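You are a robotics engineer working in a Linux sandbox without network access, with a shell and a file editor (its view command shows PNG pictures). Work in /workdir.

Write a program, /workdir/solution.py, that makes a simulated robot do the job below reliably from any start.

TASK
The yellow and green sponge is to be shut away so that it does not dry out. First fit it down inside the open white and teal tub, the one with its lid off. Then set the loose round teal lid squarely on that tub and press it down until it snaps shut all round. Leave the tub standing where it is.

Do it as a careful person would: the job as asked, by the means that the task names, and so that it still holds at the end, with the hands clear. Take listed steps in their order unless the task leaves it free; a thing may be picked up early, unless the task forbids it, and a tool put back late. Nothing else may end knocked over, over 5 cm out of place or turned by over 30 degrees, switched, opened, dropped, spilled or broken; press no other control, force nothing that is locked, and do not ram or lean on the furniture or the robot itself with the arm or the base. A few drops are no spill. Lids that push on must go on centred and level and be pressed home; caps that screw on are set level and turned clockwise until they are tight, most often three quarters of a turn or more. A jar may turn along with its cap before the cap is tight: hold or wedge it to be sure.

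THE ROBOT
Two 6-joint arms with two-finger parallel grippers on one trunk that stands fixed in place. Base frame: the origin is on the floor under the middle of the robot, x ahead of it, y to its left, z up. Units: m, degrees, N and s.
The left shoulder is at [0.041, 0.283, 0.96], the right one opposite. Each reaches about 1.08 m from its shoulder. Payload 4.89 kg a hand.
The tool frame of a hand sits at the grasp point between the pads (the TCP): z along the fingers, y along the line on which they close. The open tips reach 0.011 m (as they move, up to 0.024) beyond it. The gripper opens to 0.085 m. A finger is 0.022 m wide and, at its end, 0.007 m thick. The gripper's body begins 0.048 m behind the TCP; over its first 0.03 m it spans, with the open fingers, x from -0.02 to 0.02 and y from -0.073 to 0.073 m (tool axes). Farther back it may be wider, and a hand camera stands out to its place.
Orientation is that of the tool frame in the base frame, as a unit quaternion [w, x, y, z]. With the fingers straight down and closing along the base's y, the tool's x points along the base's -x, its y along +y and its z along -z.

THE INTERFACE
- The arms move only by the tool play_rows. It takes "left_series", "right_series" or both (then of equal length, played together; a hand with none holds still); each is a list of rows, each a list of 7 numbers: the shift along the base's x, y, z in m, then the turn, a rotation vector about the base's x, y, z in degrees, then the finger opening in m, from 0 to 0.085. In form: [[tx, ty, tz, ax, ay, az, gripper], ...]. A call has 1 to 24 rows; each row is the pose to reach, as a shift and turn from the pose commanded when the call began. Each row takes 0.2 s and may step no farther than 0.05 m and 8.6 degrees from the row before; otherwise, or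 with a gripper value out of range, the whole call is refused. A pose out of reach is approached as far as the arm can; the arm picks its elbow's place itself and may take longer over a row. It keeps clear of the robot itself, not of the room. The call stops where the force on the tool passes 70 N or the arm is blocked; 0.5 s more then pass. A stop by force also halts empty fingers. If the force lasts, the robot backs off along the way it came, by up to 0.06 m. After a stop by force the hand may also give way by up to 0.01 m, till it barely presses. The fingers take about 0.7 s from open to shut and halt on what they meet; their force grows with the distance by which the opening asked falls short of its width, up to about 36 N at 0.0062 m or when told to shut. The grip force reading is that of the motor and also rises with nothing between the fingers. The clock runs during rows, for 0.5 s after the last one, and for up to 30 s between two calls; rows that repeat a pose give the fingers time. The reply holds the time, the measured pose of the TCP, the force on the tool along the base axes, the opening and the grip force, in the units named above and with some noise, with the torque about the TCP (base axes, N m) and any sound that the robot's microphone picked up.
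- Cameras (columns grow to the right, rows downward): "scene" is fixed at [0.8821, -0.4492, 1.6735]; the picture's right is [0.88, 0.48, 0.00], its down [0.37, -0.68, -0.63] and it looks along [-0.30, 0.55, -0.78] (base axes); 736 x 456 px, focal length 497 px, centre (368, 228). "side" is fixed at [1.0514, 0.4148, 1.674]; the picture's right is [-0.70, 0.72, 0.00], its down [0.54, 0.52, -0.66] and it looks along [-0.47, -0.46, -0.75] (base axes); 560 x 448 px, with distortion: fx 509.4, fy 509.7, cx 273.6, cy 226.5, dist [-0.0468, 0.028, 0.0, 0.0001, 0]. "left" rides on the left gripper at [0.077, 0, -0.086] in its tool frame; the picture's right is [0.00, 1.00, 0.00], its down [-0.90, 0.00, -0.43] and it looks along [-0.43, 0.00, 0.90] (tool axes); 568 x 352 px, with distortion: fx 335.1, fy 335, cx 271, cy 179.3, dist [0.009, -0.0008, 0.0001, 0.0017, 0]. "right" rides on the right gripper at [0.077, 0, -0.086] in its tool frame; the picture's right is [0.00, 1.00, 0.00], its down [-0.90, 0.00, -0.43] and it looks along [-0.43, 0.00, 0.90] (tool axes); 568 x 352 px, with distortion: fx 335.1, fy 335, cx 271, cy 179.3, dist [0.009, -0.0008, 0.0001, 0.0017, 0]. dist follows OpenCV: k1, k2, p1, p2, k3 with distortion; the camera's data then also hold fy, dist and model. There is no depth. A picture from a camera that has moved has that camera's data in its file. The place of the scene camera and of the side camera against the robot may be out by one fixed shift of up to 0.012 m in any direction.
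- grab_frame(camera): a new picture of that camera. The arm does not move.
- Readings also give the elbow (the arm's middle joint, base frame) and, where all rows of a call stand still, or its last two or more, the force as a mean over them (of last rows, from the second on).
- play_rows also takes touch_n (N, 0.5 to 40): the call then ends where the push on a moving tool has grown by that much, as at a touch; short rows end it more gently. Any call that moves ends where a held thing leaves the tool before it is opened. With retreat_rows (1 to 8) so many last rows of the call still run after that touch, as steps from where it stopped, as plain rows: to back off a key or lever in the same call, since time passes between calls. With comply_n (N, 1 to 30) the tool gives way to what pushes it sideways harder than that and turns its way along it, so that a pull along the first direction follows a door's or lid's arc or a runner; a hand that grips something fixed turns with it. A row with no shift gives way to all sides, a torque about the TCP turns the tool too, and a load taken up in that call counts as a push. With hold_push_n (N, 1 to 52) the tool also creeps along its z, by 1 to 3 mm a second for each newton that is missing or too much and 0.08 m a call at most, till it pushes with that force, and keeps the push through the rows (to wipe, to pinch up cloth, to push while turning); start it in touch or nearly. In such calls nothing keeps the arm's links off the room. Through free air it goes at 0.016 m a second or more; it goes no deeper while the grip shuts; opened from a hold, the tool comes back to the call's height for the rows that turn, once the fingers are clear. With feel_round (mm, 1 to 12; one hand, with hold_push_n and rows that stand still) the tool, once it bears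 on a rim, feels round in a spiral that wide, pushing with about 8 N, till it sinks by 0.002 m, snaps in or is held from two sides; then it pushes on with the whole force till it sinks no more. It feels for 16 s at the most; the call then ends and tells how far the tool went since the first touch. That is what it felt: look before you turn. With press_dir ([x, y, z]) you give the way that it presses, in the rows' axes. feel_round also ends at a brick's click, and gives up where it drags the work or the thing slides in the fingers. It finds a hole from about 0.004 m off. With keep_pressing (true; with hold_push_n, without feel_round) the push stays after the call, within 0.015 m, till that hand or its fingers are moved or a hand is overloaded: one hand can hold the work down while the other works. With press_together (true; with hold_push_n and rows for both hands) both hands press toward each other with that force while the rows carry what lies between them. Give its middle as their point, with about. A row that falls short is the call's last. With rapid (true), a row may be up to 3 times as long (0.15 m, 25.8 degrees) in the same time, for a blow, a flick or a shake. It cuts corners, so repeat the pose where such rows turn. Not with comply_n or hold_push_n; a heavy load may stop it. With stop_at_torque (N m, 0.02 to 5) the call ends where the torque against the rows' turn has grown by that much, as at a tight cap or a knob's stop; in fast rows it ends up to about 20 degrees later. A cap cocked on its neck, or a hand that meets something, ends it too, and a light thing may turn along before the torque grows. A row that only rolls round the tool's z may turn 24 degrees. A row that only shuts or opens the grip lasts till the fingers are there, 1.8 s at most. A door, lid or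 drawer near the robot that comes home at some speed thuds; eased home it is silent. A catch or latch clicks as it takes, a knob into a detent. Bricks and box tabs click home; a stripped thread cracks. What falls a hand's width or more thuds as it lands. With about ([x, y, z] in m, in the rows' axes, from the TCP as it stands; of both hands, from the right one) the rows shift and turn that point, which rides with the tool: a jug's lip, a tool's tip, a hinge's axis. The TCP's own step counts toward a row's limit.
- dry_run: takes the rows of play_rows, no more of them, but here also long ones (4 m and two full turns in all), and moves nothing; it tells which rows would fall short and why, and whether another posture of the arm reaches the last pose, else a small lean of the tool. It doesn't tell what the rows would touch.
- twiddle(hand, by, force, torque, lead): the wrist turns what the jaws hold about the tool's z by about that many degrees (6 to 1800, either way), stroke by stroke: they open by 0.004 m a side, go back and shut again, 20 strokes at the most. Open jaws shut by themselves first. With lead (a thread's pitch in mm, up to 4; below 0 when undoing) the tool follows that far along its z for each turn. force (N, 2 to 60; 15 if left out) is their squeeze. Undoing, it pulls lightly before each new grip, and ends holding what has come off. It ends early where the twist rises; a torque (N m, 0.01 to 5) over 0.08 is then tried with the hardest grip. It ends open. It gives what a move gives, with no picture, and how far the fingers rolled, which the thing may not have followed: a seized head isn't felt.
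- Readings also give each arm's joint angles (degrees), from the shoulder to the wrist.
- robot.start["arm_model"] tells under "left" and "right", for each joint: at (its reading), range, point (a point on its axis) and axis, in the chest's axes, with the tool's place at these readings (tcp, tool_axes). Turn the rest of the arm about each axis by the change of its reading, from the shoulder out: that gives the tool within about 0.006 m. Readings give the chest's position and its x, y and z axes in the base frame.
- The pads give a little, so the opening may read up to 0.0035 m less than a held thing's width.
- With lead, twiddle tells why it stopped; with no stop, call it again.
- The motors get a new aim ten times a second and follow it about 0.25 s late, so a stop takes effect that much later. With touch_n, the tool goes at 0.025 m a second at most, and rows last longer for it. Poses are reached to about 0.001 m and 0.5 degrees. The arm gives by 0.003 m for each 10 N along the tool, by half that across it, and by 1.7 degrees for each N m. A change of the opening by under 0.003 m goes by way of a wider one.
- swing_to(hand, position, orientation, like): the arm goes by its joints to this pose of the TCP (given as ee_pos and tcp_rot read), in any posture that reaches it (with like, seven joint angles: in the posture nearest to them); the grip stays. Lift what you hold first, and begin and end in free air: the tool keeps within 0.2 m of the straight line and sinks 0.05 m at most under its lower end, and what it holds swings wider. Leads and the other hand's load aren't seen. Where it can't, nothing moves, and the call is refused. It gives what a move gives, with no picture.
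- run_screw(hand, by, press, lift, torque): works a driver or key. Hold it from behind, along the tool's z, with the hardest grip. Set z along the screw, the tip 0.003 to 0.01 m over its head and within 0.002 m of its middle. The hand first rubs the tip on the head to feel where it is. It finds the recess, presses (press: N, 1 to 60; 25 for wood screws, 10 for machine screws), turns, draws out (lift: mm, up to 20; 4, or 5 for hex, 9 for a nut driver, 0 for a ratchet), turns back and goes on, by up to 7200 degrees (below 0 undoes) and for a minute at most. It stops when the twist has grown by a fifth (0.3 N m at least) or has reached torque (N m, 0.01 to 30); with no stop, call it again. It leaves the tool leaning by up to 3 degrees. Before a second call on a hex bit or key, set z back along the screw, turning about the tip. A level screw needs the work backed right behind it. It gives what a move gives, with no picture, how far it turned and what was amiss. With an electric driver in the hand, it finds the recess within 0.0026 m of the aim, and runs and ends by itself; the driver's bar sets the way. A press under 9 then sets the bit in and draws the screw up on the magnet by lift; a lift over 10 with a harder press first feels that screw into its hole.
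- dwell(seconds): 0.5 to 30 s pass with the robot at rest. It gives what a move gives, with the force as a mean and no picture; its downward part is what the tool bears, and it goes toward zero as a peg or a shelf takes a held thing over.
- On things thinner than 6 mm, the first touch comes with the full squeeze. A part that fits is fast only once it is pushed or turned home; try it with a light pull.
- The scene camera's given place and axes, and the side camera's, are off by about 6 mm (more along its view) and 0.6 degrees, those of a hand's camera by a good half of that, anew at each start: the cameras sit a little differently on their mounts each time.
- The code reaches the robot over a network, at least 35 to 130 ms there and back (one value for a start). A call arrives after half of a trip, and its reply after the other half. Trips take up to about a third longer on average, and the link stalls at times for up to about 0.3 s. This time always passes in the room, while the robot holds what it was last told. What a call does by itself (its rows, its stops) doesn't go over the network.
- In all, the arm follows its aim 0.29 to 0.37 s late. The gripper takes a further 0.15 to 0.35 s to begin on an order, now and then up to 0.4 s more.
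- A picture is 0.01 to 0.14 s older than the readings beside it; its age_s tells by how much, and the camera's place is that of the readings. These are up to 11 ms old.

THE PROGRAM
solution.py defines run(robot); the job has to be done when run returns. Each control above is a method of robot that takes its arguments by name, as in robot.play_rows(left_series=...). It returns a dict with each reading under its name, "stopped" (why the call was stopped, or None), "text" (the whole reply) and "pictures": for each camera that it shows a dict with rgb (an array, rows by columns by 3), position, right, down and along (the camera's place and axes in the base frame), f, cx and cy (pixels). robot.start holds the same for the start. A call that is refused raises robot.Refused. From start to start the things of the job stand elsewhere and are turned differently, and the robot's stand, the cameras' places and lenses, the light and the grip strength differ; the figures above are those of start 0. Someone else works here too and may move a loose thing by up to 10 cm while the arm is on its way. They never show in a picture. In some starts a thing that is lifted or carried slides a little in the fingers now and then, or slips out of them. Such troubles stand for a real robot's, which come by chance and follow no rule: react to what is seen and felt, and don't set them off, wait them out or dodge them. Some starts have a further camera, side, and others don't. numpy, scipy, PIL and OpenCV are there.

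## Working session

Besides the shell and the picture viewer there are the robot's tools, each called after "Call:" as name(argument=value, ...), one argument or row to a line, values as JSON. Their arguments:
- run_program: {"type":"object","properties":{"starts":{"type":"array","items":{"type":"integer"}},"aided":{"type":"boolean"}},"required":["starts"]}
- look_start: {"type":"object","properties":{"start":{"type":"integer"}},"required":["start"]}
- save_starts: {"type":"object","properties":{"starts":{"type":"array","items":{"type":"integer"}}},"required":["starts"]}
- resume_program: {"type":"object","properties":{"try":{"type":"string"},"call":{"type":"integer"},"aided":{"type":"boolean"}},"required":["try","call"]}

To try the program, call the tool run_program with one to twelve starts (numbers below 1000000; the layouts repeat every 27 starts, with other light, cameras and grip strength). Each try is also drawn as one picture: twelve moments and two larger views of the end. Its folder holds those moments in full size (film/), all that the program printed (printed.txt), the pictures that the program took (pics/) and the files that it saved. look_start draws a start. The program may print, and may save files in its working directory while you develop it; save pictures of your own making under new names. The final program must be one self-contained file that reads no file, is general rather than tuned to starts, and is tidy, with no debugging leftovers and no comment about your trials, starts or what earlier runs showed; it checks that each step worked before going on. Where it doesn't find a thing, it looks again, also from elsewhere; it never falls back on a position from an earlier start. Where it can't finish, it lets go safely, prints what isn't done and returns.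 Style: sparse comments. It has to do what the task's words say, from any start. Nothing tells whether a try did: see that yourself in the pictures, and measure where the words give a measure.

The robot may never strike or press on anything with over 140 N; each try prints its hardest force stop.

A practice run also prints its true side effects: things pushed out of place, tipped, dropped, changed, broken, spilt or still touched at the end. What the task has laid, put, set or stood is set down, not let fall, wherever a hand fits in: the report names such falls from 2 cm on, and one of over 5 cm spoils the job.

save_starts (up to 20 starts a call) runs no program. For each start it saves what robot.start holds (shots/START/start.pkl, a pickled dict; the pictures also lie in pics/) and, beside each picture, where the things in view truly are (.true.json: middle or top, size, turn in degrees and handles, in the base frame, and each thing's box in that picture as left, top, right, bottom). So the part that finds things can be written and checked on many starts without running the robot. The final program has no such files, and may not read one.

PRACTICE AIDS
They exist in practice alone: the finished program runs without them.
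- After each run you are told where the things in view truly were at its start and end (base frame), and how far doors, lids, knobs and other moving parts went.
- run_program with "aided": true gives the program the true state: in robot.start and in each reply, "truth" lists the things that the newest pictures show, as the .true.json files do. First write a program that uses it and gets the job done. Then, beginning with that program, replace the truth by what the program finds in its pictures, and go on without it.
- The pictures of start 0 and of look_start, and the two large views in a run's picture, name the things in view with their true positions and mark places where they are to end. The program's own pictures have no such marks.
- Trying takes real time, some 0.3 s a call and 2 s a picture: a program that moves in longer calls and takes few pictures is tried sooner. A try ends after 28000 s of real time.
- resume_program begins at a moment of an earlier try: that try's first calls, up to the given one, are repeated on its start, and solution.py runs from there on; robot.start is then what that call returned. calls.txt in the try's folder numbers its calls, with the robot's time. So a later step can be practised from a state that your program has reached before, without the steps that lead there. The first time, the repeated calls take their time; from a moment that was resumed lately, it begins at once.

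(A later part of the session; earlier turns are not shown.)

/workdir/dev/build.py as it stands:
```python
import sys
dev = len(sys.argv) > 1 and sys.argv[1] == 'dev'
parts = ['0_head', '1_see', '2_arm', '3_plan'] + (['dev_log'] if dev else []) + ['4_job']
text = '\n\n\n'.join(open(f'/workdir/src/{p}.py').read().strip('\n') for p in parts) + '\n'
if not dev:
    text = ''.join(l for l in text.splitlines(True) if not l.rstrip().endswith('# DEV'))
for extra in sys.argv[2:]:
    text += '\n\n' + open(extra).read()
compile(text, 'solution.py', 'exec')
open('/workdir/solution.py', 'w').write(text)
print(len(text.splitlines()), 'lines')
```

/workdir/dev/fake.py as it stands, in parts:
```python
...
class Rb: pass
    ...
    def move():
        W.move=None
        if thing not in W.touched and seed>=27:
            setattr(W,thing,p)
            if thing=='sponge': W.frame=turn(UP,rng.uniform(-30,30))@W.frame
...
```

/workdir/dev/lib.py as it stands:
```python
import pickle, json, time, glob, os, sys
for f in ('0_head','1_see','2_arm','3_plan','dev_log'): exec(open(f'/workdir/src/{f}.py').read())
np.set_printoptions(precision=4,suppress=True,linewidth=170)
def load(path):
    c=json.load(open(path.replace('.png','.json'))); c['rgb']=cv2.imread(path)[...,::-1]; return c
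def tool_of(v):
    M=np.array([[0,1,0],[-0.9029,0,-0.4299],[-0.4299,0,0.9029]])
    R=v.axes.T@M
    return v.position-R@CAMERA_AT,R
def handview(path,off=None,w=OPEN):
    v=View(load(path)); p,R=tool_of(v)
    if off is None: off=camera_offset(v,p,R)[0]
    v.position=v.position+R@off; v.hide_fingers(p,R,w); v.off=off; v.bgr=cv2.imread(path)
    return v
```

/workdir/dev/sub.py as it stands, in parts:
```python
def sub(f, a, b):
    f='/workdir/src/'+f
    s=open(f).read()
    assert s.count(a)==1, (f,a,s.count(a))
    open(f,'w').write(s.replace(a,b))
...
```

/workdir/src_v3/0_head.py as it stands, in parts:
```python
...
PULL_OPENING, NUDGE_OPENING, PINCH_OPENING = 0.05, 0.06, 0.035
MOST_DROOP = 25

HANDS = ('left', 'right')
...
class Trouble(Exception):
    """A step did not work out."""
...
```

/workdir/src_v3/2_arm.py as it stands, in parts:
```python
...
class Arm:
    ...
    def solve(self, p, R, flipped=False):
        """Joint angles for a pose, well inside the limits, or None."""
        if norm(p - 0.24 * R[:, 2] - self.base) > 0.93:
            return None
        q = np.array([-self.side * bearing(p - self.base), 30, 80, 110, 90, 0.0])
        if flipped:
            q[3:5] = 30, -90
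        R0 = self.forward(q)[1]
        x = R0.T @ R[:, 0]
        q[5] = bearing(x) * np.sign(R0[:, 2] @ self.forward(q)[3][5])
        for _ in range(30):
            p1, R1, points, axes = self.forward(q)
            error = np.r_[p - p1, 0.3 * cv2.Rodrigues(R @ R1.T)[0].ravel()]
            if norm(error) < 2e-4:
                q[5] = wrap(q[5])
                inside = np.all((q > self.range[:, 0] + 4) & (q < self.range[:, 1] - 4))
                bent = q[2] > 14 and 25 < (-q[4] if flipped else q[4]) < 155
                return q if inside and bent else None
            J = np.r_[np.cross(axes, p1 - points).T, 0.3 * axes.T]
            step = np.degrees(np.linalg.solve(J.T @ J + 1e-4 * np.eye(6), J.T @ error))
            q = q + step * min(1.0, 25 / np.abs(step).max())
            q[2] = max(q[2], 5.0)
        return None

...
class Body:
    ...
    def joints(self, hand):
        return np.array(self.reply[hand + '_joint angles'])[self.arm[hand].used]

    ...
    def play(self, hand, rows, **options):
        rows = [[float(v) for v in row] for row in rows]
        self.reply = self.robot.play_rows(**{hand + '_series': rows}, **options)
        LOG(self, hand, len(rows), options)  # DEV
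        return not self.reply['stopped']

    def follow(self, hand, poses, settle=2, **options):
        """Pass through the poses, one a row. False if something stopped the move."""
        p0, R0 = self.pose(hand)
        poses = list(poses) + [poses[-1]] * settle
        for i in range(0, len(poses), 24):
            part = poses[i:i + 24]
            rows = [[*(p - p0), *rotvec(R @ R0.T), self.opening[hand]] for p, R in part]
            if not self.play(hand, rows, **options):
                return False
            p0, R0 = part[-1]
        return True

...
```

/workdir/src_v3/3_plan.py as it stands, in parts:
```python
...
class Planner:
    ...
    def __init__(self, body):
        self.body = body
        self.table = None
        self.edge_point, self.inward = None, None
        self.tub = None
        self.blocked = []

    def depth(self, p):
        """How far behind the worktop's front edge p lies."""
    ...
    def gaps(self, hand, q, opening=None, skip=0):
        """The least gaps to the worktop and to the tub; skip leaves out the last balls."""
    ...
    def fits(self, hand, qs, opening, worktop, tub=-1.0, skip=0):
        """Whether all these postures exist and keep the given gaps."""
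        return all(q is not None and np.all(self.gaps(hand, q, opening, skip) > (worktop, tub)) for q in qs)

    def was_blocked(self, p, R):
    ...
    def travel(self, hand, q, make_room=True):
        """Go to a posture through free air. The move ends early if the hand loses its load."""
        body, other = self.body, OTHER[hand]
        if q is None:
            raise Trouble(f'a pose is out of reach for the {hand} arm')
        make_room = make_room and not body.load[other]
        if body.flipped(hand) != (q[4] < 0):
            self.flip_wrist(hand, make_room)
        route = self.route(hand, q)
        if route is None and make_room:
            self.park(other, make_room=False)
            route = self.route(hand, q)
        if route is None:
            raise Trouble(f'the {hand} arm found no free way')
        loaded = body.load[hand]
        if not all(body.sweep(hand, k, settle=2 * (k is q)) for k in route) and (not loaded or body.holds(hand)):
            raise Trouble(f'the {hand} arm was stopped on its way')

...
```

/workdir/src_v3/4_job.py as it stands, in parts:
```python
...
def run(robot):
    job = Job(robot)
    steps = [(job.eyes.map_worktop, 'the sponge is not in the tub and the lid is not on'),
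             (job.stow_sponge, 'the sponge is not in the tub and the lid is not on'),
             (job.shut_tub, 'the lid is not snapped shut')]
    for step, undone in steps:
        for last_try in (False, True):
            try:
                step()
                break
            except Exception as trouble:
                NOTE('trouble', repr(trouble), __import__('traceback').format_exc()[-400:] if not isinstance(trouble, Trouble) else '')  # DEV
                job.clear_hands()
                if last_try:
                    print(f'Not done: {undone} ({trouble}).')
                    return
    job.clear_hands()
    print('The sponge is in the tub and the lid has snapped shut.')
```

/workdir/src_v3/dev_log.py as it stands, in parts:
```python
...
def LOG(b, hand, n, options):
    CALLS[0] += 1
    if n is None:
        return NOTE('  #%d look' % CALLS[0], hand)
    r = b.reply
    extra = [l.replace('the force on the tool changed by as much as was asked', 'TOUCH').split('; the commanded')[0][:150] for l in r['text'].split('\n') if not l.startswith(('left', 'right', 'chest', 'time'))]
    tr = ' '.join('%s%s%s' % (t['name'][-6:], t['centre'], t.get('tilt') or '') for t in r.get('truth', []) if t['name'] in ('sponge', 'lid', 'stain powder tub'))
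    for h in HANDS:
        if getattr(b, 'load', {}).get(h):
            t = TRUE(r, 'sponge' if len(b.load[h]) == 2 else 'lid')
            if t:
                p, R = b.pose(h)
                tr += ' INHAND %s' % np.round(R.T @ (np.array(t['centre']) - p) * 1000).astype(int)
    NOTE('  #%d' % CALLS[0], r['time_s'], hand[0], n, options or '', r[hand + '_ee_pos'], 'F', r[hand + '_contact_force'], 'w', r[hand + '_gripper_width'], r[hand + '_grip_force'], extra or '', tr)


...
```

Call:
run_program(
  starts=[885103],
  aided=true,
)

```text
start 885103: the program ran to its end; ended at 135 s after 574 calls; force stops 0; side effects: none; picture: runs/046_start885103/film.png
truly, at the start (base frame, m): sponge middle [0.839, -0.155, 0.874]; stain powder tub middle [0.847, 0.066, 0.921], turned 69.0 degrees
truly, at the end (base frame, m): sponge middle [0.839, -0.155, 0.874]; stain powder tub middle [0.847, 0.066, 0.921], turned 69.0 degrees; lid middle [0.77, 0.25, 0.863], turned -90.0 degrees
  151b/-    156b/-       -/-       -/-       -/-       -/-       -/-
135       -/-    151b/-    147b/-    147b/-    148b/-    153b/-    159b/-       -/-       -/-       -/-       -/-       -/-       -/-    151b/-    147b/-    147b/-    147b/-    151b/-    157b/-       -/-       -/-       -/-       -/-
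190       -/-       -/-    150b/-    150b/-    150b/-    153b/-       -/-       -/-       -/-       -/-       -/-       -/-       -/-       -/-    150b/-    150b/-    150b/-    153b/-       -/-       -/-       -/-       -/-       -/-
right 1 [-23.7 -33.5 127.2   3.9 -66.2  90. ]
         -165      -150      -135      -120      -105       -90       -75       -60       -45       -30       -15         0        15        30        45        60        75        90       105       120       135       150       165
-10       -/-       -/-       -/-       -/-    159b/-    153b/-    150b/-    150b/-    150b/-       -/-       -/-       -/-       -/-       -/-       -/-       -/-    159b/-    153b/-    148b/-    150b/-    150b/-       -/-       -/-
 30       -/-       -/-       -/-       -/-    157b/-    151b/-    148b/-    147b/-    147b/-    151b/-       -/-       -/-       -/-       -/-       -/-       -/-    157b/-    151b/-    147b/-    147b/-    147b/-    151b/-       -/-
 70       -/-       -/-       -/-       -/-    159b/-    153b/-    148b/-    148b/-    148b/-    151b/-       -/-       -/-       -/-       -/-       -/-       -/-       -/-    153b/-    148b/-    148b/-    148b/-    151b/-       -/-
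left 1 [-23.8 -33.5 127.2   3.8 -66.1  89.9]
         -165      -150      -135      -120      -105       -90       -75       -60       -45       -30       -15         0        15        30        45        60        75        90       105       120       135       150       165
-10       -/-       -/-       -/-       -/-    159b/-    153b/-    150b/-    150b/-    150b/-       -/-       -/-       -/-       -/-       -/-       -/-       -/-    159b/-    153b/-    150b/-    150b/-    150b/-       -/-       -/-
 30       -/-       -/-       -/-       -/-    157b/-    151b/-    148b/-    147b/-    147b/-    153b/-       -/-       -/-       -/-       -/-       -/-       -/-    159b/-    151b/-    148b/-    147b/-    147b/-    151b/-       -/-
 70       -/-       -/-       -/-       -/-       -/-    153b/-    150b/-    148b/-    148b/-    151b/-       -/-       -/-       -/-       -/-       -/-       -/-       -/-    153b/-    148b/-    147b/-    147b/-    151b/-       -/-
```

```bash
cd /workdir && head -12 runs/046_start885103/printed.txt; cat dev/fake.py | head -150
```

```text
right 0 [28.8 -4.6 75.  70.4 90.  28.8]
         -165      -150      -135      -120      -105       -90       -75       -60       -45       -30       -15         0        15        30        45        60        75        90       105       120       135       150       165
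 70       -/-    153b/-    150b/-    151b/-    151b/-    156b/-       -/-       -/-       -/-       -/-       -/-       -/-       -/-    153b/-    150b/-    150b/-    151b/-    156b/-       -/-       -/-       -/-       -/-       -/-
135       -/-    151b/-    147b/-    147b/-    148b/-    153b/-    159b/-       -/-       -/-       -/-       -/-       -/-       -/-    151b/-    147b/-    147b/-    147b/-    151b/-    159b/-       -/-       -/-       -/-       -/-
190       -/-       -/-    150b/-    150b/-    150b/-    153b/-    159b/-       -/-       -/-       -/-       -/-       -/-       -/-       -/-    150b/-    150b/-    150b/-    153b/-       -/-       -/-       -/-       -/-       -/-
left 0 [15.2 -6.5 80.8 74.4 90.  15.2]
         -165      -150      -135      -120      -105       -90       -75       -60       -45       -30       -15         0        15        30        45        60        75        90       105       120       135       150       165
 70       -/-    153b/-    150b/-    151b/-    151b/-    156b/-       -/-       -/-       -/-       -/-       -/-       -/-       -/-    153b/-    150b/-    150b/-    151b/-    156b/-       -/-       -/-       -/-       -/-       -/-
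135       -/-    151b/-    147b/-    147b/-    148b/-    153b/-    159b/-       -/-       -/-       -/-       -/-       -/-       -/-    151b/-    147b/-    147b/-    147b/-    151b/-    157b/-       -/-       -/-       -/-       -/-
190       -/-       -/-    150b/-    150b/-    150b/-    153b/-       -/-       -/-       -/-       -/-       -/-       -/-       -/-       -/-    150b/-    150b/-    150b/-    153b/-       -/-       -/-       -/-       -/-       -/-
right 1 [-23.7 -33.5 127.2   3.9 -66.2  90. ]
         -165      -150      -135      -120      -105       -90       -75       -60       -45       -30       -15         0        15        30        45        60        75        90       105       120       135       150       165
"""Kinematic stand-in: runs the job logic with true places, no physics."""
import os
os.environ['OMP_NUM_THREADS']=os.environ['OPENBLAS_NUM_THREADS']='1'
exec(open('/workdir/dev/lib.py').read())
exec(open('/workdir/src/4_job.py').read())
import inspect, traceback
cv2.setNumThreads(1)
EDGE=[.68,.695,.73,.725,.675,.675,.755,.69,.69,.665,.74,.73,.615,.615,.75,.635,.64,.62,.635,.675,.68,.7,.675,.685,.665,.615,.66]
VERB=False
def NOTE(*a):
    if VERB: print(*a)
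def LOG(*a): pass
class W: pass
def ik(arm,q,p,R):
    q=q.copy()
    for _ in range(40):
        p1,R1,points,axes=arm.forward(q)
        e=np.r_[p-p1,0.3*cv2.Rodrigues(R@R1.T)[0].ravel()]
        if norm(e)<1e-5: return q,True
        J=np.r_[np.cross(axes,p1-points).T,0.3*axes.T]
        q=q+np.degrees(np.linalg.solve(J.T@J+1e-5*np.eye(6),J.T@e))
    return q,norm(e)<1e-3
def put(b,h,q):
    full=np.zeros(7); full[b.arm[h].used]=q; p,R=b.arm[h].forward(q)[:2]; x,y,z,w=Rotation.from_matrix(R).as_quat()
    b.reply={**b.reply,h+'_joint angles':full,h+'_ee_pos':p,h+'_tcp_rot':[w,x,y,z]}
def callers(): 
    f=sys._getframe(); out=[]
    while f: out.append(f.f_code.co_name); f=f.f_back
    return out
def play(b,hand,rows,**o):
    W.calls+=1
    if W.move and W.calls>=W.when: W.move()
    p0,R0=b.pose(hand); q=b.joints(hand); c=callers(); stop=False
    for r in rows:
        p=p0+r[:3]; R=turn(r[3:6],1)@R0
        if 'touch' in c:
            tip=p+R[:,2]*tip_reach(b.opening[hand])
            if 'feel_edge' in c and tip[0]+PAD_HALF>W.edge and tip[2]<0.858: stop=True
            if 'pull_lid' in c and tip[2]<0.858+PAD_HALF*abs(R[2,0]): stop=True
            if 'press' in c and tip[2]<0.987: stop=True
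        q,ok=ik(b.arm[hand],q,p,R)
        if not ok: W.notes.add('short:'+[k for k in c if k in dir(Job)][0])
        if np.any(q<b.arm[hand].range[:,0]) or np.any(q>b.arm[hand].range[:,1]): W.notes.add('limit:'+[k for k in c if k in dir(Job)][0])
        if W.plan.table:
            t=W.plan.tub; W.plan.tub=W.tub
            g=W.plan.gaps(hand,q,skip=2); W.plan.tub=t
            who=[k for k in c if k in dir(Job)][0] if any(k in dir(Job) for k in c) else 'map'
            if 'travel' in c: who+='/travel'
            if not b.load[hand] or 'travel' in c:
                if g[0]<-0.002 and not b.load[hand]: W.notes.add('table:'+who)
                if g[1]<-0.002 and who not in('let_go_in_tub','insert_sponge','press_lid','lay_lid','release'): W.notes.add('tub:'+who)
            if W.plan.apart(hand,q)<0.005: W.notes.add('arms:'+who)
        if stop: break
    put(b,hand,q); b.reply[hand+'_gripper_width']=rows[-1][6]; b.reply['text']='heard snap' if 'press' in c else ''
    if VERB: print('  play',hand,[k for k in c if k in dir(Job) or k in dir(Finder)][:2],b.pose(hand)[0],q.round())
    return not stop
Body.play=play
Body.swing=lambda b,h,q: put(b,h,q)
Body.view=lambda b,c,r: c
Body.look=lambda b,c: c
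Body.holds=lambda b,h: bool(b.load[h])
def where(thing): return {'tub':W.tub,'sponge':W.sponge,'lid':W.lid}[thing]
def measure(e,thing,hand,guess,**o):
    p,R=e.body.pose(hand); d=R.T@(where(thing)-p)-CAMERA_AT
    if unit(d)@CAMERA_ALONG<0.85 or norm(d)>0.5: return False
    if thing=='tub': e.plan.tub=W.tub.copy()
    elif thing=='sponge': e.sponge,e.sponge_frame=W.sponge.copy(),W.frame
    else: e.lid,e.lid_normal=W.lid.copy(),W.normal
    return True
Finder.measure=measure
Finder.spot=lambda e,thing,views:[where(thing).copy()]
def spot_lid(v,z): return [(2-abs(z-0.863),np.r_[W.lid[:2],z])]
def spot_edge(v,z,b): return np.array([W.edge,0,z]),np.array([1.,0,0])
def fit_droop(*a): return 3
def sponge_at_mouth(*a): return (1e-3,0)
Finder.held_lid=lambda e,h,v,d: drooped(*e.body.pose(h),d)[0]
Finder.tub_unmoved=lambda e,v: norm(W.tub-e.plan.tub)<0.003
def after(name,f):
    old=getattr(Job,name)
    def new(j,*a):
        r=old(j,*a); f(j,r,*a); return r
    new.__name__=name; setattr(Job,name,new)
def picked(j,r,g): W.grasp=g; W.touched.add('sponge')
def laid(j,r,hand,p,R,o):
    if not j.body.flipped(hand): W.sponge,W.frame=p+R@W.grasp['centre'],R@W.grasp['frame']; W.notes.add('relay')
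def pulled(j,r,h,pull): W.lid=W.lid+j.eyes.lid-W.lid if norm(W.lid-pull['goal']-pull['back']*((W.lid-pull['goal'])@pull['back']))<0.02 else W.lid; W.touched.add('lid')
def dragged(j,r,t):
    k='lid' if t[2]<0.868 else 'sponge'; W.notes.add('drag '+k)
    if norm(getattr(W,k)-t)<0.03: setattr(W,k,getattr(W,k)+r-t)
def lay(j,r,*a):
    W.touched|={'tub','lid'}
    if j.eyes.lid[2]>0.9: W.lid=j.eyes.lid; W.normal=unit(UP+0.1*unit(flat(W.lid-W.tub)))
def nudged(j,r,*a): W.lid=W.tub.copy(); W.normal=UP
for n,f in (('pick_sponge',picked),('lay_down',laid),('pull_lid',pulled),('drag',dragged),('lay_lid',lay),('nudge_lid',nudged)): after(n,f)
class Rb: pass
LIDS=[(82,20),(82,20),(87,25),(87,20),(82,20),(82,20),(87,20),(82,25),(82,20),(82,25),(87,15),(87,20),(77,25),(77,20),(87,25),(77,20),(77,25),(77,15),(77,25),(82,20),(82,20),(82,20),(82,20),(82,25),(82,25),(77,25),(82,20)]
def scenario(seed):
    rng=np.random.default_rng(seed); s=seed%27
    rb=Rb(); rb.start=pickle.load(open(f'/workdir/shots/{s}/start.pkl','rb'))
    th={t['name']:t for f in glob.glob(f'/workdir/shots/{s}/pics/*.true.json') for t in json.load(open(f))['things']}
    W.edge=EDGE[s]; W.tub=np.r_[th['stain powder tub']['centre'][:2],0.983]
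    c=np.array(th['sponge']['corners']); W.frame=turn(UP,bearing(max([flat(c[1]-c[0]),flat(c[2]-c[1])],key=norm)))
    W.sponge=np.r_[th['sponge']['centre'][:2],0.8735]
    W.lid=np.r_[np.array(LIDS[s])/100,0.863]
    W.normal=UP; W.calls=0; W.notes=set(); W.touched=set()
    thing=rng.choice(['tub','sponge','lid']); rad=dict(tub=0.052,sponge=0.05,lid=0.055)
    while True:
        d=heading(rng.uniform(0,360))*rng.uniform(0.04,0.1); p=where(thing)+d
        if p[0]-W.edge>rad[thing] and p[0]-W.edge<0.28 and all(norm(flat(p-where(k)))>rad[k]+rad[thing]+0.01 for k in rad if k!=thing): break
    def move():
        W.move=None
        if thing not in W.touched and seed>=27:
            setattr(W,thing,p)
            if thing=='sponge': W.frame=turn(UP,rng.uniform(-30,30))@W.frame
    W.move=move; W.when=0 if not STALE else rng.integers(0,{'sponge':9,'tub':40,'lid':40}[thing])
    j=Job(rb); W.plan=j.plan; t=time.time(); res='ok'
    for h in HANDS: put(j.body,h,j.body.joints(h))
    try:
        j.eyes.map_worktop(); j.stow_sponge(); j.shut_tub(); j.clear_hands()
    except Exception as e:
        res='FAIL '+repr(e)+' '+'>'.join(f.name for f in traceback.extract_tb(e.__traceback__)[1:] if f.name!='new')
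        if VERB: traceback.print_exc()
    return f'{seed} {thing} {d[:2].round(3)} tub {W.tub[:2].round(3)} when {W.when} calls {W.calls} {res} {sorted(W.notes)} {time.time()-t:.0f}s'
STALE=os.environ.get('STALE')=='1'
if __name__=='__main__':
    if len(sys.argv)==2:
        VERB=True; print(scenario(int(sys.argv[1])))
    else:
        import multiprocessing as mp
        with mp.Pool(os.cpu_count()) as pool:
            for r in pool.imap(scenario,range(int(sys.argv[1]),int(sys.argv[2]))): print(r,flush=True)
```

```bash
cd /workdir && cat dev/sub.py && python3 - <<'E'
exec(open('dev/sub.py').read())
sub('2_arm.py',"bent = q[2] > 14 and 25 < (-q[4] if flipped else q[4]) < 155","bent = q[2] > 14 and 25 < (-q[4] if flipped else q[4]) < MOST_BEND")
sub('0_head.py',"MOST_DROOP = 25\n","# Degrees: the most that the pinched lid may hang down, and the most that the wrist bends clear of the gripper.\nMOST_DROOP, MOST_BEND = 25, 143\n")
sub('2_arm.py',"        return not self.reply['stopped']\n","        return not self.reply['stopped'] and 'out of reach' not in self.reply['text']\n")
sub('2_arm.py','False if something stopped the move."""','False if the move was stopped or fell short."""')
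sub('3_plan.py',"        self.blocked = []\n","        self.blocked = []\n        self.unreached = {h: [] for h in HANDS}\n")
sub('3_plan.py','''        """Whether all these postures exist and keep the given gaps."""
        return all(q is not None and np.all(self.gaps(hand, q, opening, skip) > (worktop, tub)) for q in qs)
''','''        """Whether all these postures exist, keep the given gaps and are unlike any that the arm failed to reach."""
        return all(q is not None and np.all(self.gaps(hand, q, opening, skip) > (worktop, tub))
                   and all(np.abs(q - k).max() > 8 for k in self.unreached[hand]) for q in qs)
''')
sub('3_plan.py',"""            raise Trouble(f'the {hand} arm was stopped on its way')""","""            self.unreached[hand].append(q)
            raise Trouble(f'the {hand} arm was stopped on its way')""")
sub('4_job.py',"for last_try in (False, True):","for last_try in (False, False, True):")
sub('dev_log.py',"if not l.startswith(('left', 'right', 'chest', 'time'))]","if 'out of reach' in l or not l.startswith(('left', 'right', 'chest', 'time'))]")
sub('dev_log.py',"r[hand + '_grip_force'], extra or '', tr)","r[hand + '_grip_force'], 'q4=%d' % abs(b.joints(hand)[4]), extra or '', tr)")
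E
sed -i 's/        if not ok: W.notes.add(.short:.*$/&\n        if abs(q[4])>145: W.notes.add("bend:"+([k for k in c if k in dir(Job)]+["map"])[0])/' dev/fake.py
nproc; time python3 dev/fake.py 0 108 > /tmp/fake_new.txt; grep -c " ok " /tmp/fake_new.txt; grep -v " ok " /tmp/fake_new.txt; grep -oE "'[a-z]+[: ]?[a-z_/]*'" /tmp/fake_new.txt | sort | uniq -c; head -27 /tmp/fake_new.txt | cut -c1-140
```

```text
def sub(f, a, b):
    f='/workdir/src/'+f
    s=open(f).read()
    assert s.count(a)==1, (f,a,s.count(a))
    open(f,'w').write(s.replace(a,b))
def between(f, a, b, new):
    f='/workdir/src/'+f
    s=open(f).read()
    i=s.index(a); j=s.index(b,i) if b else len(s)
    open(f,'w').write(s[:i]+new+s[j:])
2
108
      5 'drag lid'
      1 'drag sponge'
      7 'relay'
0 lid [-0.005  0.042] tub [0.735 0.004] when 0 calls 93 ok [] 3s
1 sponge [ 0.046 -0.015] tub [ 0.863 -0.033] when 0 calls 92 ok [] 2s
2 lid [-0.027  0.085] tub [0.928 0.112] when 0 calls 96 ok [] 3s
3 lid [0.007 0.088] tub [ 0.894 -0.056] when 0 calls 94 ok [] 3s
4 lid [0.067 0.037] tub [ 0.87 -0.04] when 0 calls 111 ok ['relay'] 4s
5 lid [-0.01   0.042] tub [0.82  0.023] when 0 calls 97 ok [] 4s
6 sponge [ 0.024 -0.033] tub [ 0.886 -0.095] when 0 calls 92 ok [] 3s
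7 lid [ 0.069 -0.052] tub [0.776 0.083] when 0 calls 95 ok [] 3s
8 lid [ 0.059 -0.005] tub [ 0.895 -0.036] when 0 calls 94 ok [] 3s
9 sponge [-0.017  0.074] tub [0.895 0.02 ] when 0 calls 100 ok [] 3s
10 lid [0.024 0.087] tub [ 0.945 -0.091] when 0 calls 93 ok [] 2s
11 tub [0.048 0.009] tub [0.841 0.048] when 0 calls 104 ok [] 3s
12 sponge [ 0.049 -0.017] tub [0.703 0.108] when 0 calls 94 ok [] 3s
13 lid [ 0.054 -0.07 ] tub [0.723 0.055] when 0 calls 92 ok [] 3s
14 tub [ 0.05 -0.06] tub [0.808 0.068] when 0 calls 92 ok [] 3s
15 lid [0.071 0.021] tub [0.778 0.031] when 0 calls 96 ok [] 3s
16 sponge [-0.041  0.019] tub [0.847 0.066] when 0 calls 93 ok [] 3s
17 lid [0.039 0.062] tub [ 0.768 -0.17 ] when 0 calls 90 ok [] 3s
18 lid [-0.012 -0.056] tub [0.83  0.093] when 0 calls 95 ok [] 3s
19 sponge [ 0.05  -0.025] tub [0.786 0.02 ] when 0 calls 95 ok [] 3s
20 lid [-0.046  0.011] tub [ 0.889 -0.08 ] when 0 calls 92 ok [] 3s
21 tub [0.066 0.041] tub [0.75 0.03] when 0 calls 96 ok [] 3s
22 lid [0.014 0.043] tub [ 0.879 -0.059] when 0 calls 94 ok [] 3s
23 tub [-0.03  -0.037] tub [0.87  0.009] when 0 calls 94 ok [] 3s
24 sponge [-0.062  0.042] tub [0.79  0.054] when 0 calls 94 ok [] 3s
25 sponge [0.053 0.   ] tub [0.827 0.066] when 0 calls 93 ok [] 3s
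26 lid [0.004 0.044] tub [ 0.781 -0.026] when 0 calls 90 ok [] 2s
real	2m49.396s
user	5m34.733s
sys	0m0.260s
```

```bash
cd /workdir && echo "MOST_BEND = 155" > /tmp/bend.py && python3 dev/build.py dev /tmp/bend.py
```

```text
1558 lines
```

Call:
run_program(
  starts=[885103],
  aided=true,
)

```text
start 885103: the program ran to its end; ended at 300 s after 123 calls; force stops 0; side effects: none; picture: runs/047_start885103/film.png
truly, at the start (base frame, m): sponge middle [0.839, -0.155, 0.874]; stain powder tub middle [0.847, 0.066, 0.921], turned 69.0 degrees
truly, at the end (base frame, m): sponge middle [0.831, 0.057, 0.909]; stain powder tub middle [0.842, 0.063, 0.921], turned 67.0 degrees
truly, parts that move: top drawer slides from 0 (shut) to 440 (open) mm: 0 at the start, 0 to 0 on the way, 0 at the end; right cupboard door turns from 0 (shut) to 95 (open) degrees: 0 at the start, 0 to 0 on the way, 0 at the end
The sponge is in the tub and the lid has snapped shut.
```

```bash
cd /workdir && sed -n 14,40p runs/047_start885103/log.txt | cut -c1-230; grep -c "out of reach" runs/047_start885103/log.txt; python3 dev/build.py dev
```

```text
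  sponge [ 0.8412 -0.1537  0.8712] 130.66530767898814 [0. 0. 1.] 0.9336026310920715
plan ('right', np.float64(13.152787826641855), 59.99999999999999) 19.999999999999993 False
  #12 26.5 l 11  [0.7568, 0.1866, 1.0589] F [-0.7, 0.5, -0.4] w 0.0852 0.1 q4=36  sponge[0.839, -0.155, 0.874] er tub[0.847, 0.066, 0.921] lid[0.77, 0.25, 0.863]
  #13 31.7 r 24  [0.7968, -0.0941, 0.9588] F [0.5, 0.0, -0.5] w 0.0854 0.0 q4=146 ["right hand out of reach, approached as far as the arm can: row 22 (row 22: the arm would meet the robot's body; short by 0.003 m and 2.0 degrees)"
trouble Trouble('the right arm was stopped on its way') 
  #14 37.3 l 24  [0.5328, 0.3484, 1.1769] F [0.2, -0.2, -0.4] w 0.0852 0.1 q4=86  sponge[0.839, -0.155, 0.874] er tub[0.847, 0.066, 0.921] lid[0.77, 0.25, 0.863]
  #15 39.3 l 6  [0.5002, 0.3587, 1.1897] F [1.4, 0.1, 0.2] w 0.0852 0.0 q4=90  sponge[0.839, -0.155, 0.874] er tub[0.847, 0.066, 0.921] lid[0.77, 0.25, 0.863]
  #16 44.9 r 24  [0.5069, -0.3612, 1.1887] F [0.6, -0.5, -0.1] w 0.0854 0.1 q4=91  sponge[0.839, -0.155, 0.874] er tub[0.847, 0.066, 0.921] lid[0.77, 0.25, 0.863]
  #17 46.4 r 4  [0.4996, -0.3604, 1.1914] F [-0.1, -0.9, -0.5] w 0.0854 0.1 q4=90  sponge[0.839, -0.155, 0.874] er tub[0.847, 0.066, 0.921] lid[0.77, 0.25, 0.863]
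  #18 51.1 r 19  [0.8427, -0.1531, 1.0121] F [0.5, -0.2, -0.3] w 0.0854 0.1 q4=90  sponge[0.839, -0.155, 0.874] er tub[0.847, 0.066, 0.921] lid[0.77, 0.25, 0.863]
  #19 look right
  sponge [ 0.8408 -0.1535  0.8712] 130.71260362925392 [0. 0. 1.] 0.9406284689903259
plan ('right', np.float64(14.493221166225585), 50.0) 25.000000000000004 False
  #20 56.9 l 22  [0.8331, 0.1878, 1.0963] F [-1.6, 0.7, -0.2] w 0.0852 0.0 q4=39  sponge[0.839, -0.155, 0.874] er tub[0.847, 0.066, 0.921] lid[0.77, 0.25, 0.863]
  #21 62.2 r 23  [0.7909, -0.0968, 0.9613] F [-0.2, -0.4, 0.0] w 0.0854 0.1 q4=138  sponge[0.839, -0.155, 0.874] er tub[0.847, 0.066, 0.921] lid[0.77, 0.25, 0.863]
  #22 63.8 r 4  [0.7927, -0.0969, 0.9356] F [-0.1, 0.0, 0.0] w 0.0854 0.0 q4=138  sponge[0.839, -0.155, 0.874] er tub[0.847, 0.066, 0.921] lid[0.77, 0.25, 0.863]
  #23 look right
  sponge [ 0.839  -0.1549  0.8712] 130.32183352102146 [0. 0. 1.] 0.9486295580863953
  #24 65.9 r 5  [0.7964, -0.1025, 0.9093] F [-0.6, 0.3, -0.3] w 0.0854 0.0 q4=137  sponge[0.839, -0.155, 0.874] er tub[0.847, 0.066, 0.921] lid[0.77, 0.25, 0.863]
  #25 68.4 r 9 {'touch_n': 5} [0.8154, -0.123, 0.883] F [-0.7, 1.2, 0.5] w 0.0854 0.0 q4=137  sponge[0.839, -0.155, 0.874] er tub[0.847, 0.066, 0.921] lid[0.77, 0.25, 0.863]
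  #26 72.6 r 5  [0.815, -0.1231, 0.8833] F [0.5, -0.1, 1.1] w 0.0465 3.3 q4=137  sponge[0.845, -0.158, 0.874] er tub[0.847, 0.066, 0.921] lid[0.77, 0.25, 0.863]
  #27 75.5 r 6  [0.8155, -0.1229, 0.9223] F [0.3, 0.1, 0.3] w 0.0318 7.5 q4=137  sponge[0.846, -0.159, 0.907] er tub[0.847, 0.066, 0.921] lid[0.77, 0.25, 0.863] INHAND [19  1 46]
  #28 78.5 r 11  [0.8159, -0.1245, 1.2001] F [0.3, 0.6, 0.9] w 0.0318 7.4 q4=137  sponge[0.846, -0.161, 1.184] er tub[0.847, 0.066, 0.921] lid[0.77, 0.25, 0.863] INHAND [18  1 47]
  #29 83.7 r 22  [0.8033, 0.0387, 1.2007] F [-0.5, -0.5, -0.9] w 0.0318 7.6 q4=85  sponge[0.805, 0.041, 1.151] er tub[0.847, 0.066, 0.921] lid[0.77, 0.25, 0.863] INHAND [19  1 46]
  #30 85.9 r 7  [0.8558, 0.0696, 1.091] F [0.2, -0.2, -0.4] w 0.0318 7.8 q4=86  sponge[0.857, 0.072, 1.041] er tub[0.847, 0.066, 0.921] lid[0.77, 0.25, 0.863] INHAND [19  1 46]
  #31 look left
  rim [0.8445 0.0649 0.9806] 0.7638888888888888
1
1555 lines
```

Call:
run_program(
  starts=[885103,343783,903091,692951,328993,591974,522639,848071,992576,426200,262797,989017],
  aided=true,
)

```text
start 885103: the program ran to its end; ended at 282 s after 121 calls; force stops 0; side effects: none; picture: runs/048_start885103/film.png
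truly, at the start (base frame, m): sponge middle [0.839, -0.155, 0.874]; stain powder tub middle [0.847, 0.066, 0.921], turned 69.0 degrees
truly, at the end (base frame, m): sponge middle [0.832, 0.055, 0.909]; stain powder tub middle [0.845, 0.06, 0.921], turned 68.0 degrees
truly, parts that move: top drawer slides from 0 (shut) to 440 (open) mm: 0 at the start, 0 to 0 on the way, 0 at the end; right cupboard door turns from 0 (shut) to 95 (open) degrees: 0 at the start, 0 to 0 on the way, 0 at the end
The sponge is in the tub and the lid has snapped shut.

start 343783: the program ran to its end; ended at 255 s after 118 calls; force stops 0; side effects: none; picture: runs/048_start343783/film.png
truly, at the start (base frame, m): sponge middle [0.796, -0.255, 0.874]; stain powder tub middle [0.786, 0.02, 0.921], turned 87.0 degrees
truly, at the end (base frame, m): sponge middle [0.78, 0.013, 0.909]; stain powder tub middle [0.786, 0.019, 0.921], turned 88.0 degrees
truly, parts that move: top drawer slides from 0 (shut) to 440 (open) mm: 0 at the start, 0 to 0 on the way, 0 at the end; right cupboard door turns from 0 (shut) to 95 (open) degrees: 0 at the start, 0 to 0 on the way, 0 at the end
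The sponge is in the tub and the lid has snapped shut.

start 903091: the program ran to its end; ended at 258 s after 115 calls; force stops 0; side effects: none; picture: runs/048_start903091/film.png
truly, at the start (base frame, m): sponge middle [0.918, -0.225, 0.874]; stain powder tub middle [0.879, -0.059, 0.921], turned -55.0 degrees
truly, at the end (base frame, m): sponge middle [0.876, -0.061, 0.909]; stain powder tub middle [0.88, -0.061, 0.921], turned -55.0 degrees
truly, parts that move: top drawer slides from 0 (shut) to 440 (open) mm: 0 at the start, 0 to 0 on the way, 0 at the end; second drawer slides from 0 (shut) to 440 (open) mm: 0 at the start, 0 to 0 on the way, 0 at the end; right cupboard door turns from 0 (shut) to 95 (open) degrees: 0 at the start, 0 to 0 on the way, 0 at the end
The sponge is in the tub and the lid has snapped shut.

start 692951: the program ran to its end; ended at 275 s after 116 calls; force stops 0; side effects: none; picture: runs/048_start692951/film.png
truly, at the start (base frame, m): sponge middle [0.731, -0.208, 0.874]; stain powder tub middle [0.87, 0.009, 0.921], turned -143.0 degrees
truly, at the end (base frame, m): sponge middle [0.864, 0.002, 0.909]; stain powder tub middle [0.869, 0.008, 0.921], turned -142.0 degrees
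truly, parts that move: top drawer slides from 0 (shut) to 440 (open) mm: 0 at the start, 0 to 0 on the way, 0 at the end; second drawer slides from 0 (shut) to 440 (open) mm: 0 at the start, 0 to 0 on the way, 0 at the end; right cupboard door turns from 0 (shut) to 95 (open) degrees: 0 at the start, 0 to 0 on the way, 0 at the end
The sponge is in the tub and the lid has snapped shut.

start 328993: the program ran to its end; ended at 266 s after 119 calls; force stops 0; side effects: none; picture: runs/048_start328993/film.png
truly, at the start (base frame, m): sponge middle [0.769, -0.196, 0.874]; stain powder tub middle [0.827, 0.066, 0.921], turned -78.0 degrees
truly, at the end (base frame, m): sponge middle [0.815, 0.066, 0.91]; stain powder tub middle [0.822, 0.065, 0.921], turned -76.0 degrees
truly, parts that move: top drawer slides from 0 (shut) to 440 (open) mm: 0 at the start, 0 to 0 on the way, 0 at the end; right cupboard door turns from 0 (shut) to 95 (open) degrees: 0 at the start, 0 to 0 on the way, 0 at the end
The sponge is in the tub and the lid has snapped shut.

start 591974: the program ran to its end; ended at 259 s after 115 calls; force stops 0; side effects: none; picture: runs/048_start591974/film.png
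truly, at the start (base frame, m): sponge middle [0.832, -0.41, 0.874]; stain powder tub middle [0.781, -0.026, 0.921], turned -104.0 degrees
truly, at the end (base frame, m): sponge middle [0.77, -0.032, 0.909]; stain powder tub middle [0.781, -0.028, 0.921], turned -104.0 degrees
truly, parts that move: top drawer slides from 0 (shut) to 440 (open) mm: 0 at the start, 0 to 0 on the way, 0 at the end; second drawer slides from 0 (shut) to 440 (open) mm: 0 at the start, 0 to 0 on the way, 0 at the end; right cupboard door turns from 0 (shut) to 95 (open) degrees: 0 at the start, 0 to 0 on the way, 0 at the end
The sponge is in the tub and the lid has snapped shut.

start 522639: the program ran to its end; ended at 260 s after 115 calls; force stops 0; side effects: none; picture: runs/048_start522639/film.png
truly, at the start (base frame, m): sponge middle [0.868, -0.094, 0.874]; stain powder tub middle [0.735, 0.004, 0.921], turned 56.0 degrees
truly, at the end (base frame, m): sponge middle [0.725, -0.01, 0.909]; stain powder tub middle [0.731, -0.001, 0.921], turned 58.0 degrees
truly, parts that move: top drawer slides from 0 (shut) to 440 (open) mm: 0 at the start, 0 to 0 on the way, 0 at the end; second drawer slides from 0 (shut) to 440 (open) mm: 0 at the start, 0 to 0 on the way, 0 at the end; right cupboard door turns from 0 (shut) to 95 (open) degrees: 0 at the start, 0 to 0 on the way, 0 at the end
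The sponge is in the tub and the lid has snapped shut.

start 848071: the program ran to its end; ended at 253 s after 115 calls; force stops 0; side effects: none; picture: runs/048_start848071/film.png
truly, at the start (base frame, m): sponge middle [0.896, -0.232, 0.874]; stain powder tub middle [0.863, -0.033, 0.921], turned -112.0 degrees; lid middle [0.82, 0.2, 0.863], turned -90.0 degrees
truly, at the end (base frame, m): sponge middle [0.854, -0.041, 0.909]; stain powder tub middle [0.861, -0.034, 0.921], turned -112.0 degrees
truly, parts that move: top drawer slides from 0 (shut) to 440 (open) mm: 0 at the start, 0 to 0 on the way, 0 at the end; second drawer slides from 0 (shut) to 440 (open) mm: 0 at the start, 0 to 0 on the way, 0 at the end; right cupboard door turns from 0 (shut) to 95 (open) degrees: 0 at the start, 0 to 0 on the way, 0 at the end
The sponge is in the tub and the lid has snapped shut.

start 992576: the program ran to its end; ended at 274 s after 118 calls; force stops 0; side effects: none; picture: runs/048_start992576/film.png
truly, at the start (base frame, m): sponge middle [0.963, -0.112, 0.874]; stain powder tub middle [0.928, 0.112, 0.921], turned -8.0 degrees
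truly, at the end (base frame, m): sponge middle [0.929, 0.108, 0.909]; stain powder tub middle [0.924, 0.107, 0.921], turned -6.0 degrees
truly, parts that move: top drawer slides from 0 (shut) to 440 (open) mm: 0 at the start, 0 to 0 on the way, 0 at the end; right cupboard door turns from 0 (shut) to 95 (open) degrees: 0 at the start, 0 to 0 on the way, 0 at the end
The sponge is in the tub and the lid has snapped shut.

start 426200: the program ran to its end; ended at 263 s after 115 calls; force stops 0; side effects: none; picture: runs/048_start426200/film.png
truly, at the start (base frame, m): sponge middle [0.763, -0.29, 0.874]; stain powder tub middle [0.82, 0.023, 0.921], turned 57.0 degrees
truly, at the end (base frame, m): sponge middle [0.807, 0.016, 0.91]; stain powder tub middle [0.817, 0.021, 0.921], turned 59.0 degrees
truly, parts that move: top drawer slides from 0 (shut) to 440 (open) mm: 0 at the start, 0 to 0 on the way, 0 at the end; right cupboard door turns from 0 (shut) to 95 (open) degrees: 0 at the start, 0 to 0 on the way, 0 at the end
The sponge is in the tub and the lid has snapped shut.

start 262797: the program ran to its end; ended at 257 s after 113 calls; force stops 0; side effects: none; picture: runs/048_start262797/film.png
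truly, at the start (base frame, m): sponge middle [0.813, -0.227, 0.874]; stain powder tub middle [0.886, -0.095, 0.921], turned -107.0 degrees
truly, at the end (base frame, m): sponge middle [0.88, -0.106, 0.91]; stain powder tub middle [0.883, -0.1, 0.921], turned -105.0 degrees
truly, parts that move: top drawer slides from 0 (shut) to 440 (open) mm: 0 at the start, 0 to 0 on the way, 0 at the end; second drawer slides from 0 (shut) to 440 (open) mm: 0 at the start, 0 to 0 on the way, 0 at the end; right cupboard door turns from 0 (shut) to 95 (open) degrees: 0 at the start, 0 to 0 on the way, 0 at the end
The sponge is in the tub and the lid has snapped shut.

start 989017: the program ran to its end; ended at 273 s after 118 calls; force stops 0; side effects: none; picture: runs/048_start989017/film.png
truly, at the start (base frame, m): sponge middle [0.909, -0.138, 0.874]; stain powder tub middle [0.776, 0.083, 0.921], turned -43.0 degrees
truly, at the end (base frame, m): sponge middle [0.768, 0.073, 0.909]; stain powder tub middle [0.776, 0.081, 0.921], turned -44.0 degrees; lid middle [0.776, 0.081, 0.982], turned -116.0 degrees
truly, parts that move: top drawer slides from 0 (shut) to 440 (open) mm: 0 at the start, 0 to 0 on the way, 0 at the end; right cupboard door turns from 0 (shut) to 95 (open) degrees: 0 at the start, 0 to 0 on the way, 0 at the end
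The sponge is in the tub and the lid has snapped shut.
```

```bash
cd /workdir && for d in runs/048_*; do echo $d short=$(grep -c "out of reach" $d/log.txt) trouble=$(grep -c "^trouble" $d/log.txt) plans=$(grep -c "^plan" $d/log.txt) jam=$(grep -c "^jam" $d/log.txt) nudges=$(grep -c "^nudge" $d/log.txt) maxq4=$(grep -oE "q4=[0-9]+" $d/log.txt | cut -d= -f2 | sort -n | tail -1); done; grep -h "out of reach" runs/048_*/log.txt | cut -c1-300; python3 -c "
print([s%27 for s in [885103, 343783, 903091, 692951, 328993, 591974, 522639, 848071, 992576, 426200, 262797, 989017]])
print([s%27 for s in [891224, 9702, 500754, 55579, 310950, 411801, 912941, 516848, 58043, 129658, 196381, 713891]], [s%27 for s in [196143,689331,123636]])"
```

```text
runs/048_start262797 short=0 trouble=0 plans=1 jam=0 nudges=1 maxq4=103
runs/048_start328993 short=0 trouble=0 plans=1 jam=1 nudges=1 maxq4=140
runs/048_start343783 short=0 trouble=0 plans=1 jam=0 nudges=1 maxq4=106
runs/048_start426200 short=0 trouble=0 plans=1 jam=0 nudges=1 maxq4=140
runs/048_start522639 short=0 trouble=0 plans=1 jam=0 nudges=1 maxq4=105
runs/048_start591974 short=0 trouble=0 plans=1 jam=1 nudges=1 maxq4=105
runs/048_start692951 short=0 trouble=0 plans=1 jam=0 nudges=1 maxq4=96
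runs/048_start848071 short=0 trouble=0 plans=1 jam=1 nudges=1 maxq4=105
runs/048_start885103 short=0 trouble=0 plans=1 jam=2 nudges=1 maxq4=138
runs/048_start903091 short=0 trouble=0 plans=1 jam=0 nudges=1 maxq4=118
runs/048_start989017 short=0 trouble=0 plans=1 jam=0 nudges=1 maxq4=97
runs/048_start992576 short=0 trouble=0 plans=1 jam=0 nudges=1 maxq4=97
[16, 19, 22, 23, 25, 26, 0, 1, 2, 5, 6, 7]
[8, 9, 12, 13, 18, 24, 17, 14, 20, 4, 10, 11] [15, 21, 3]
```

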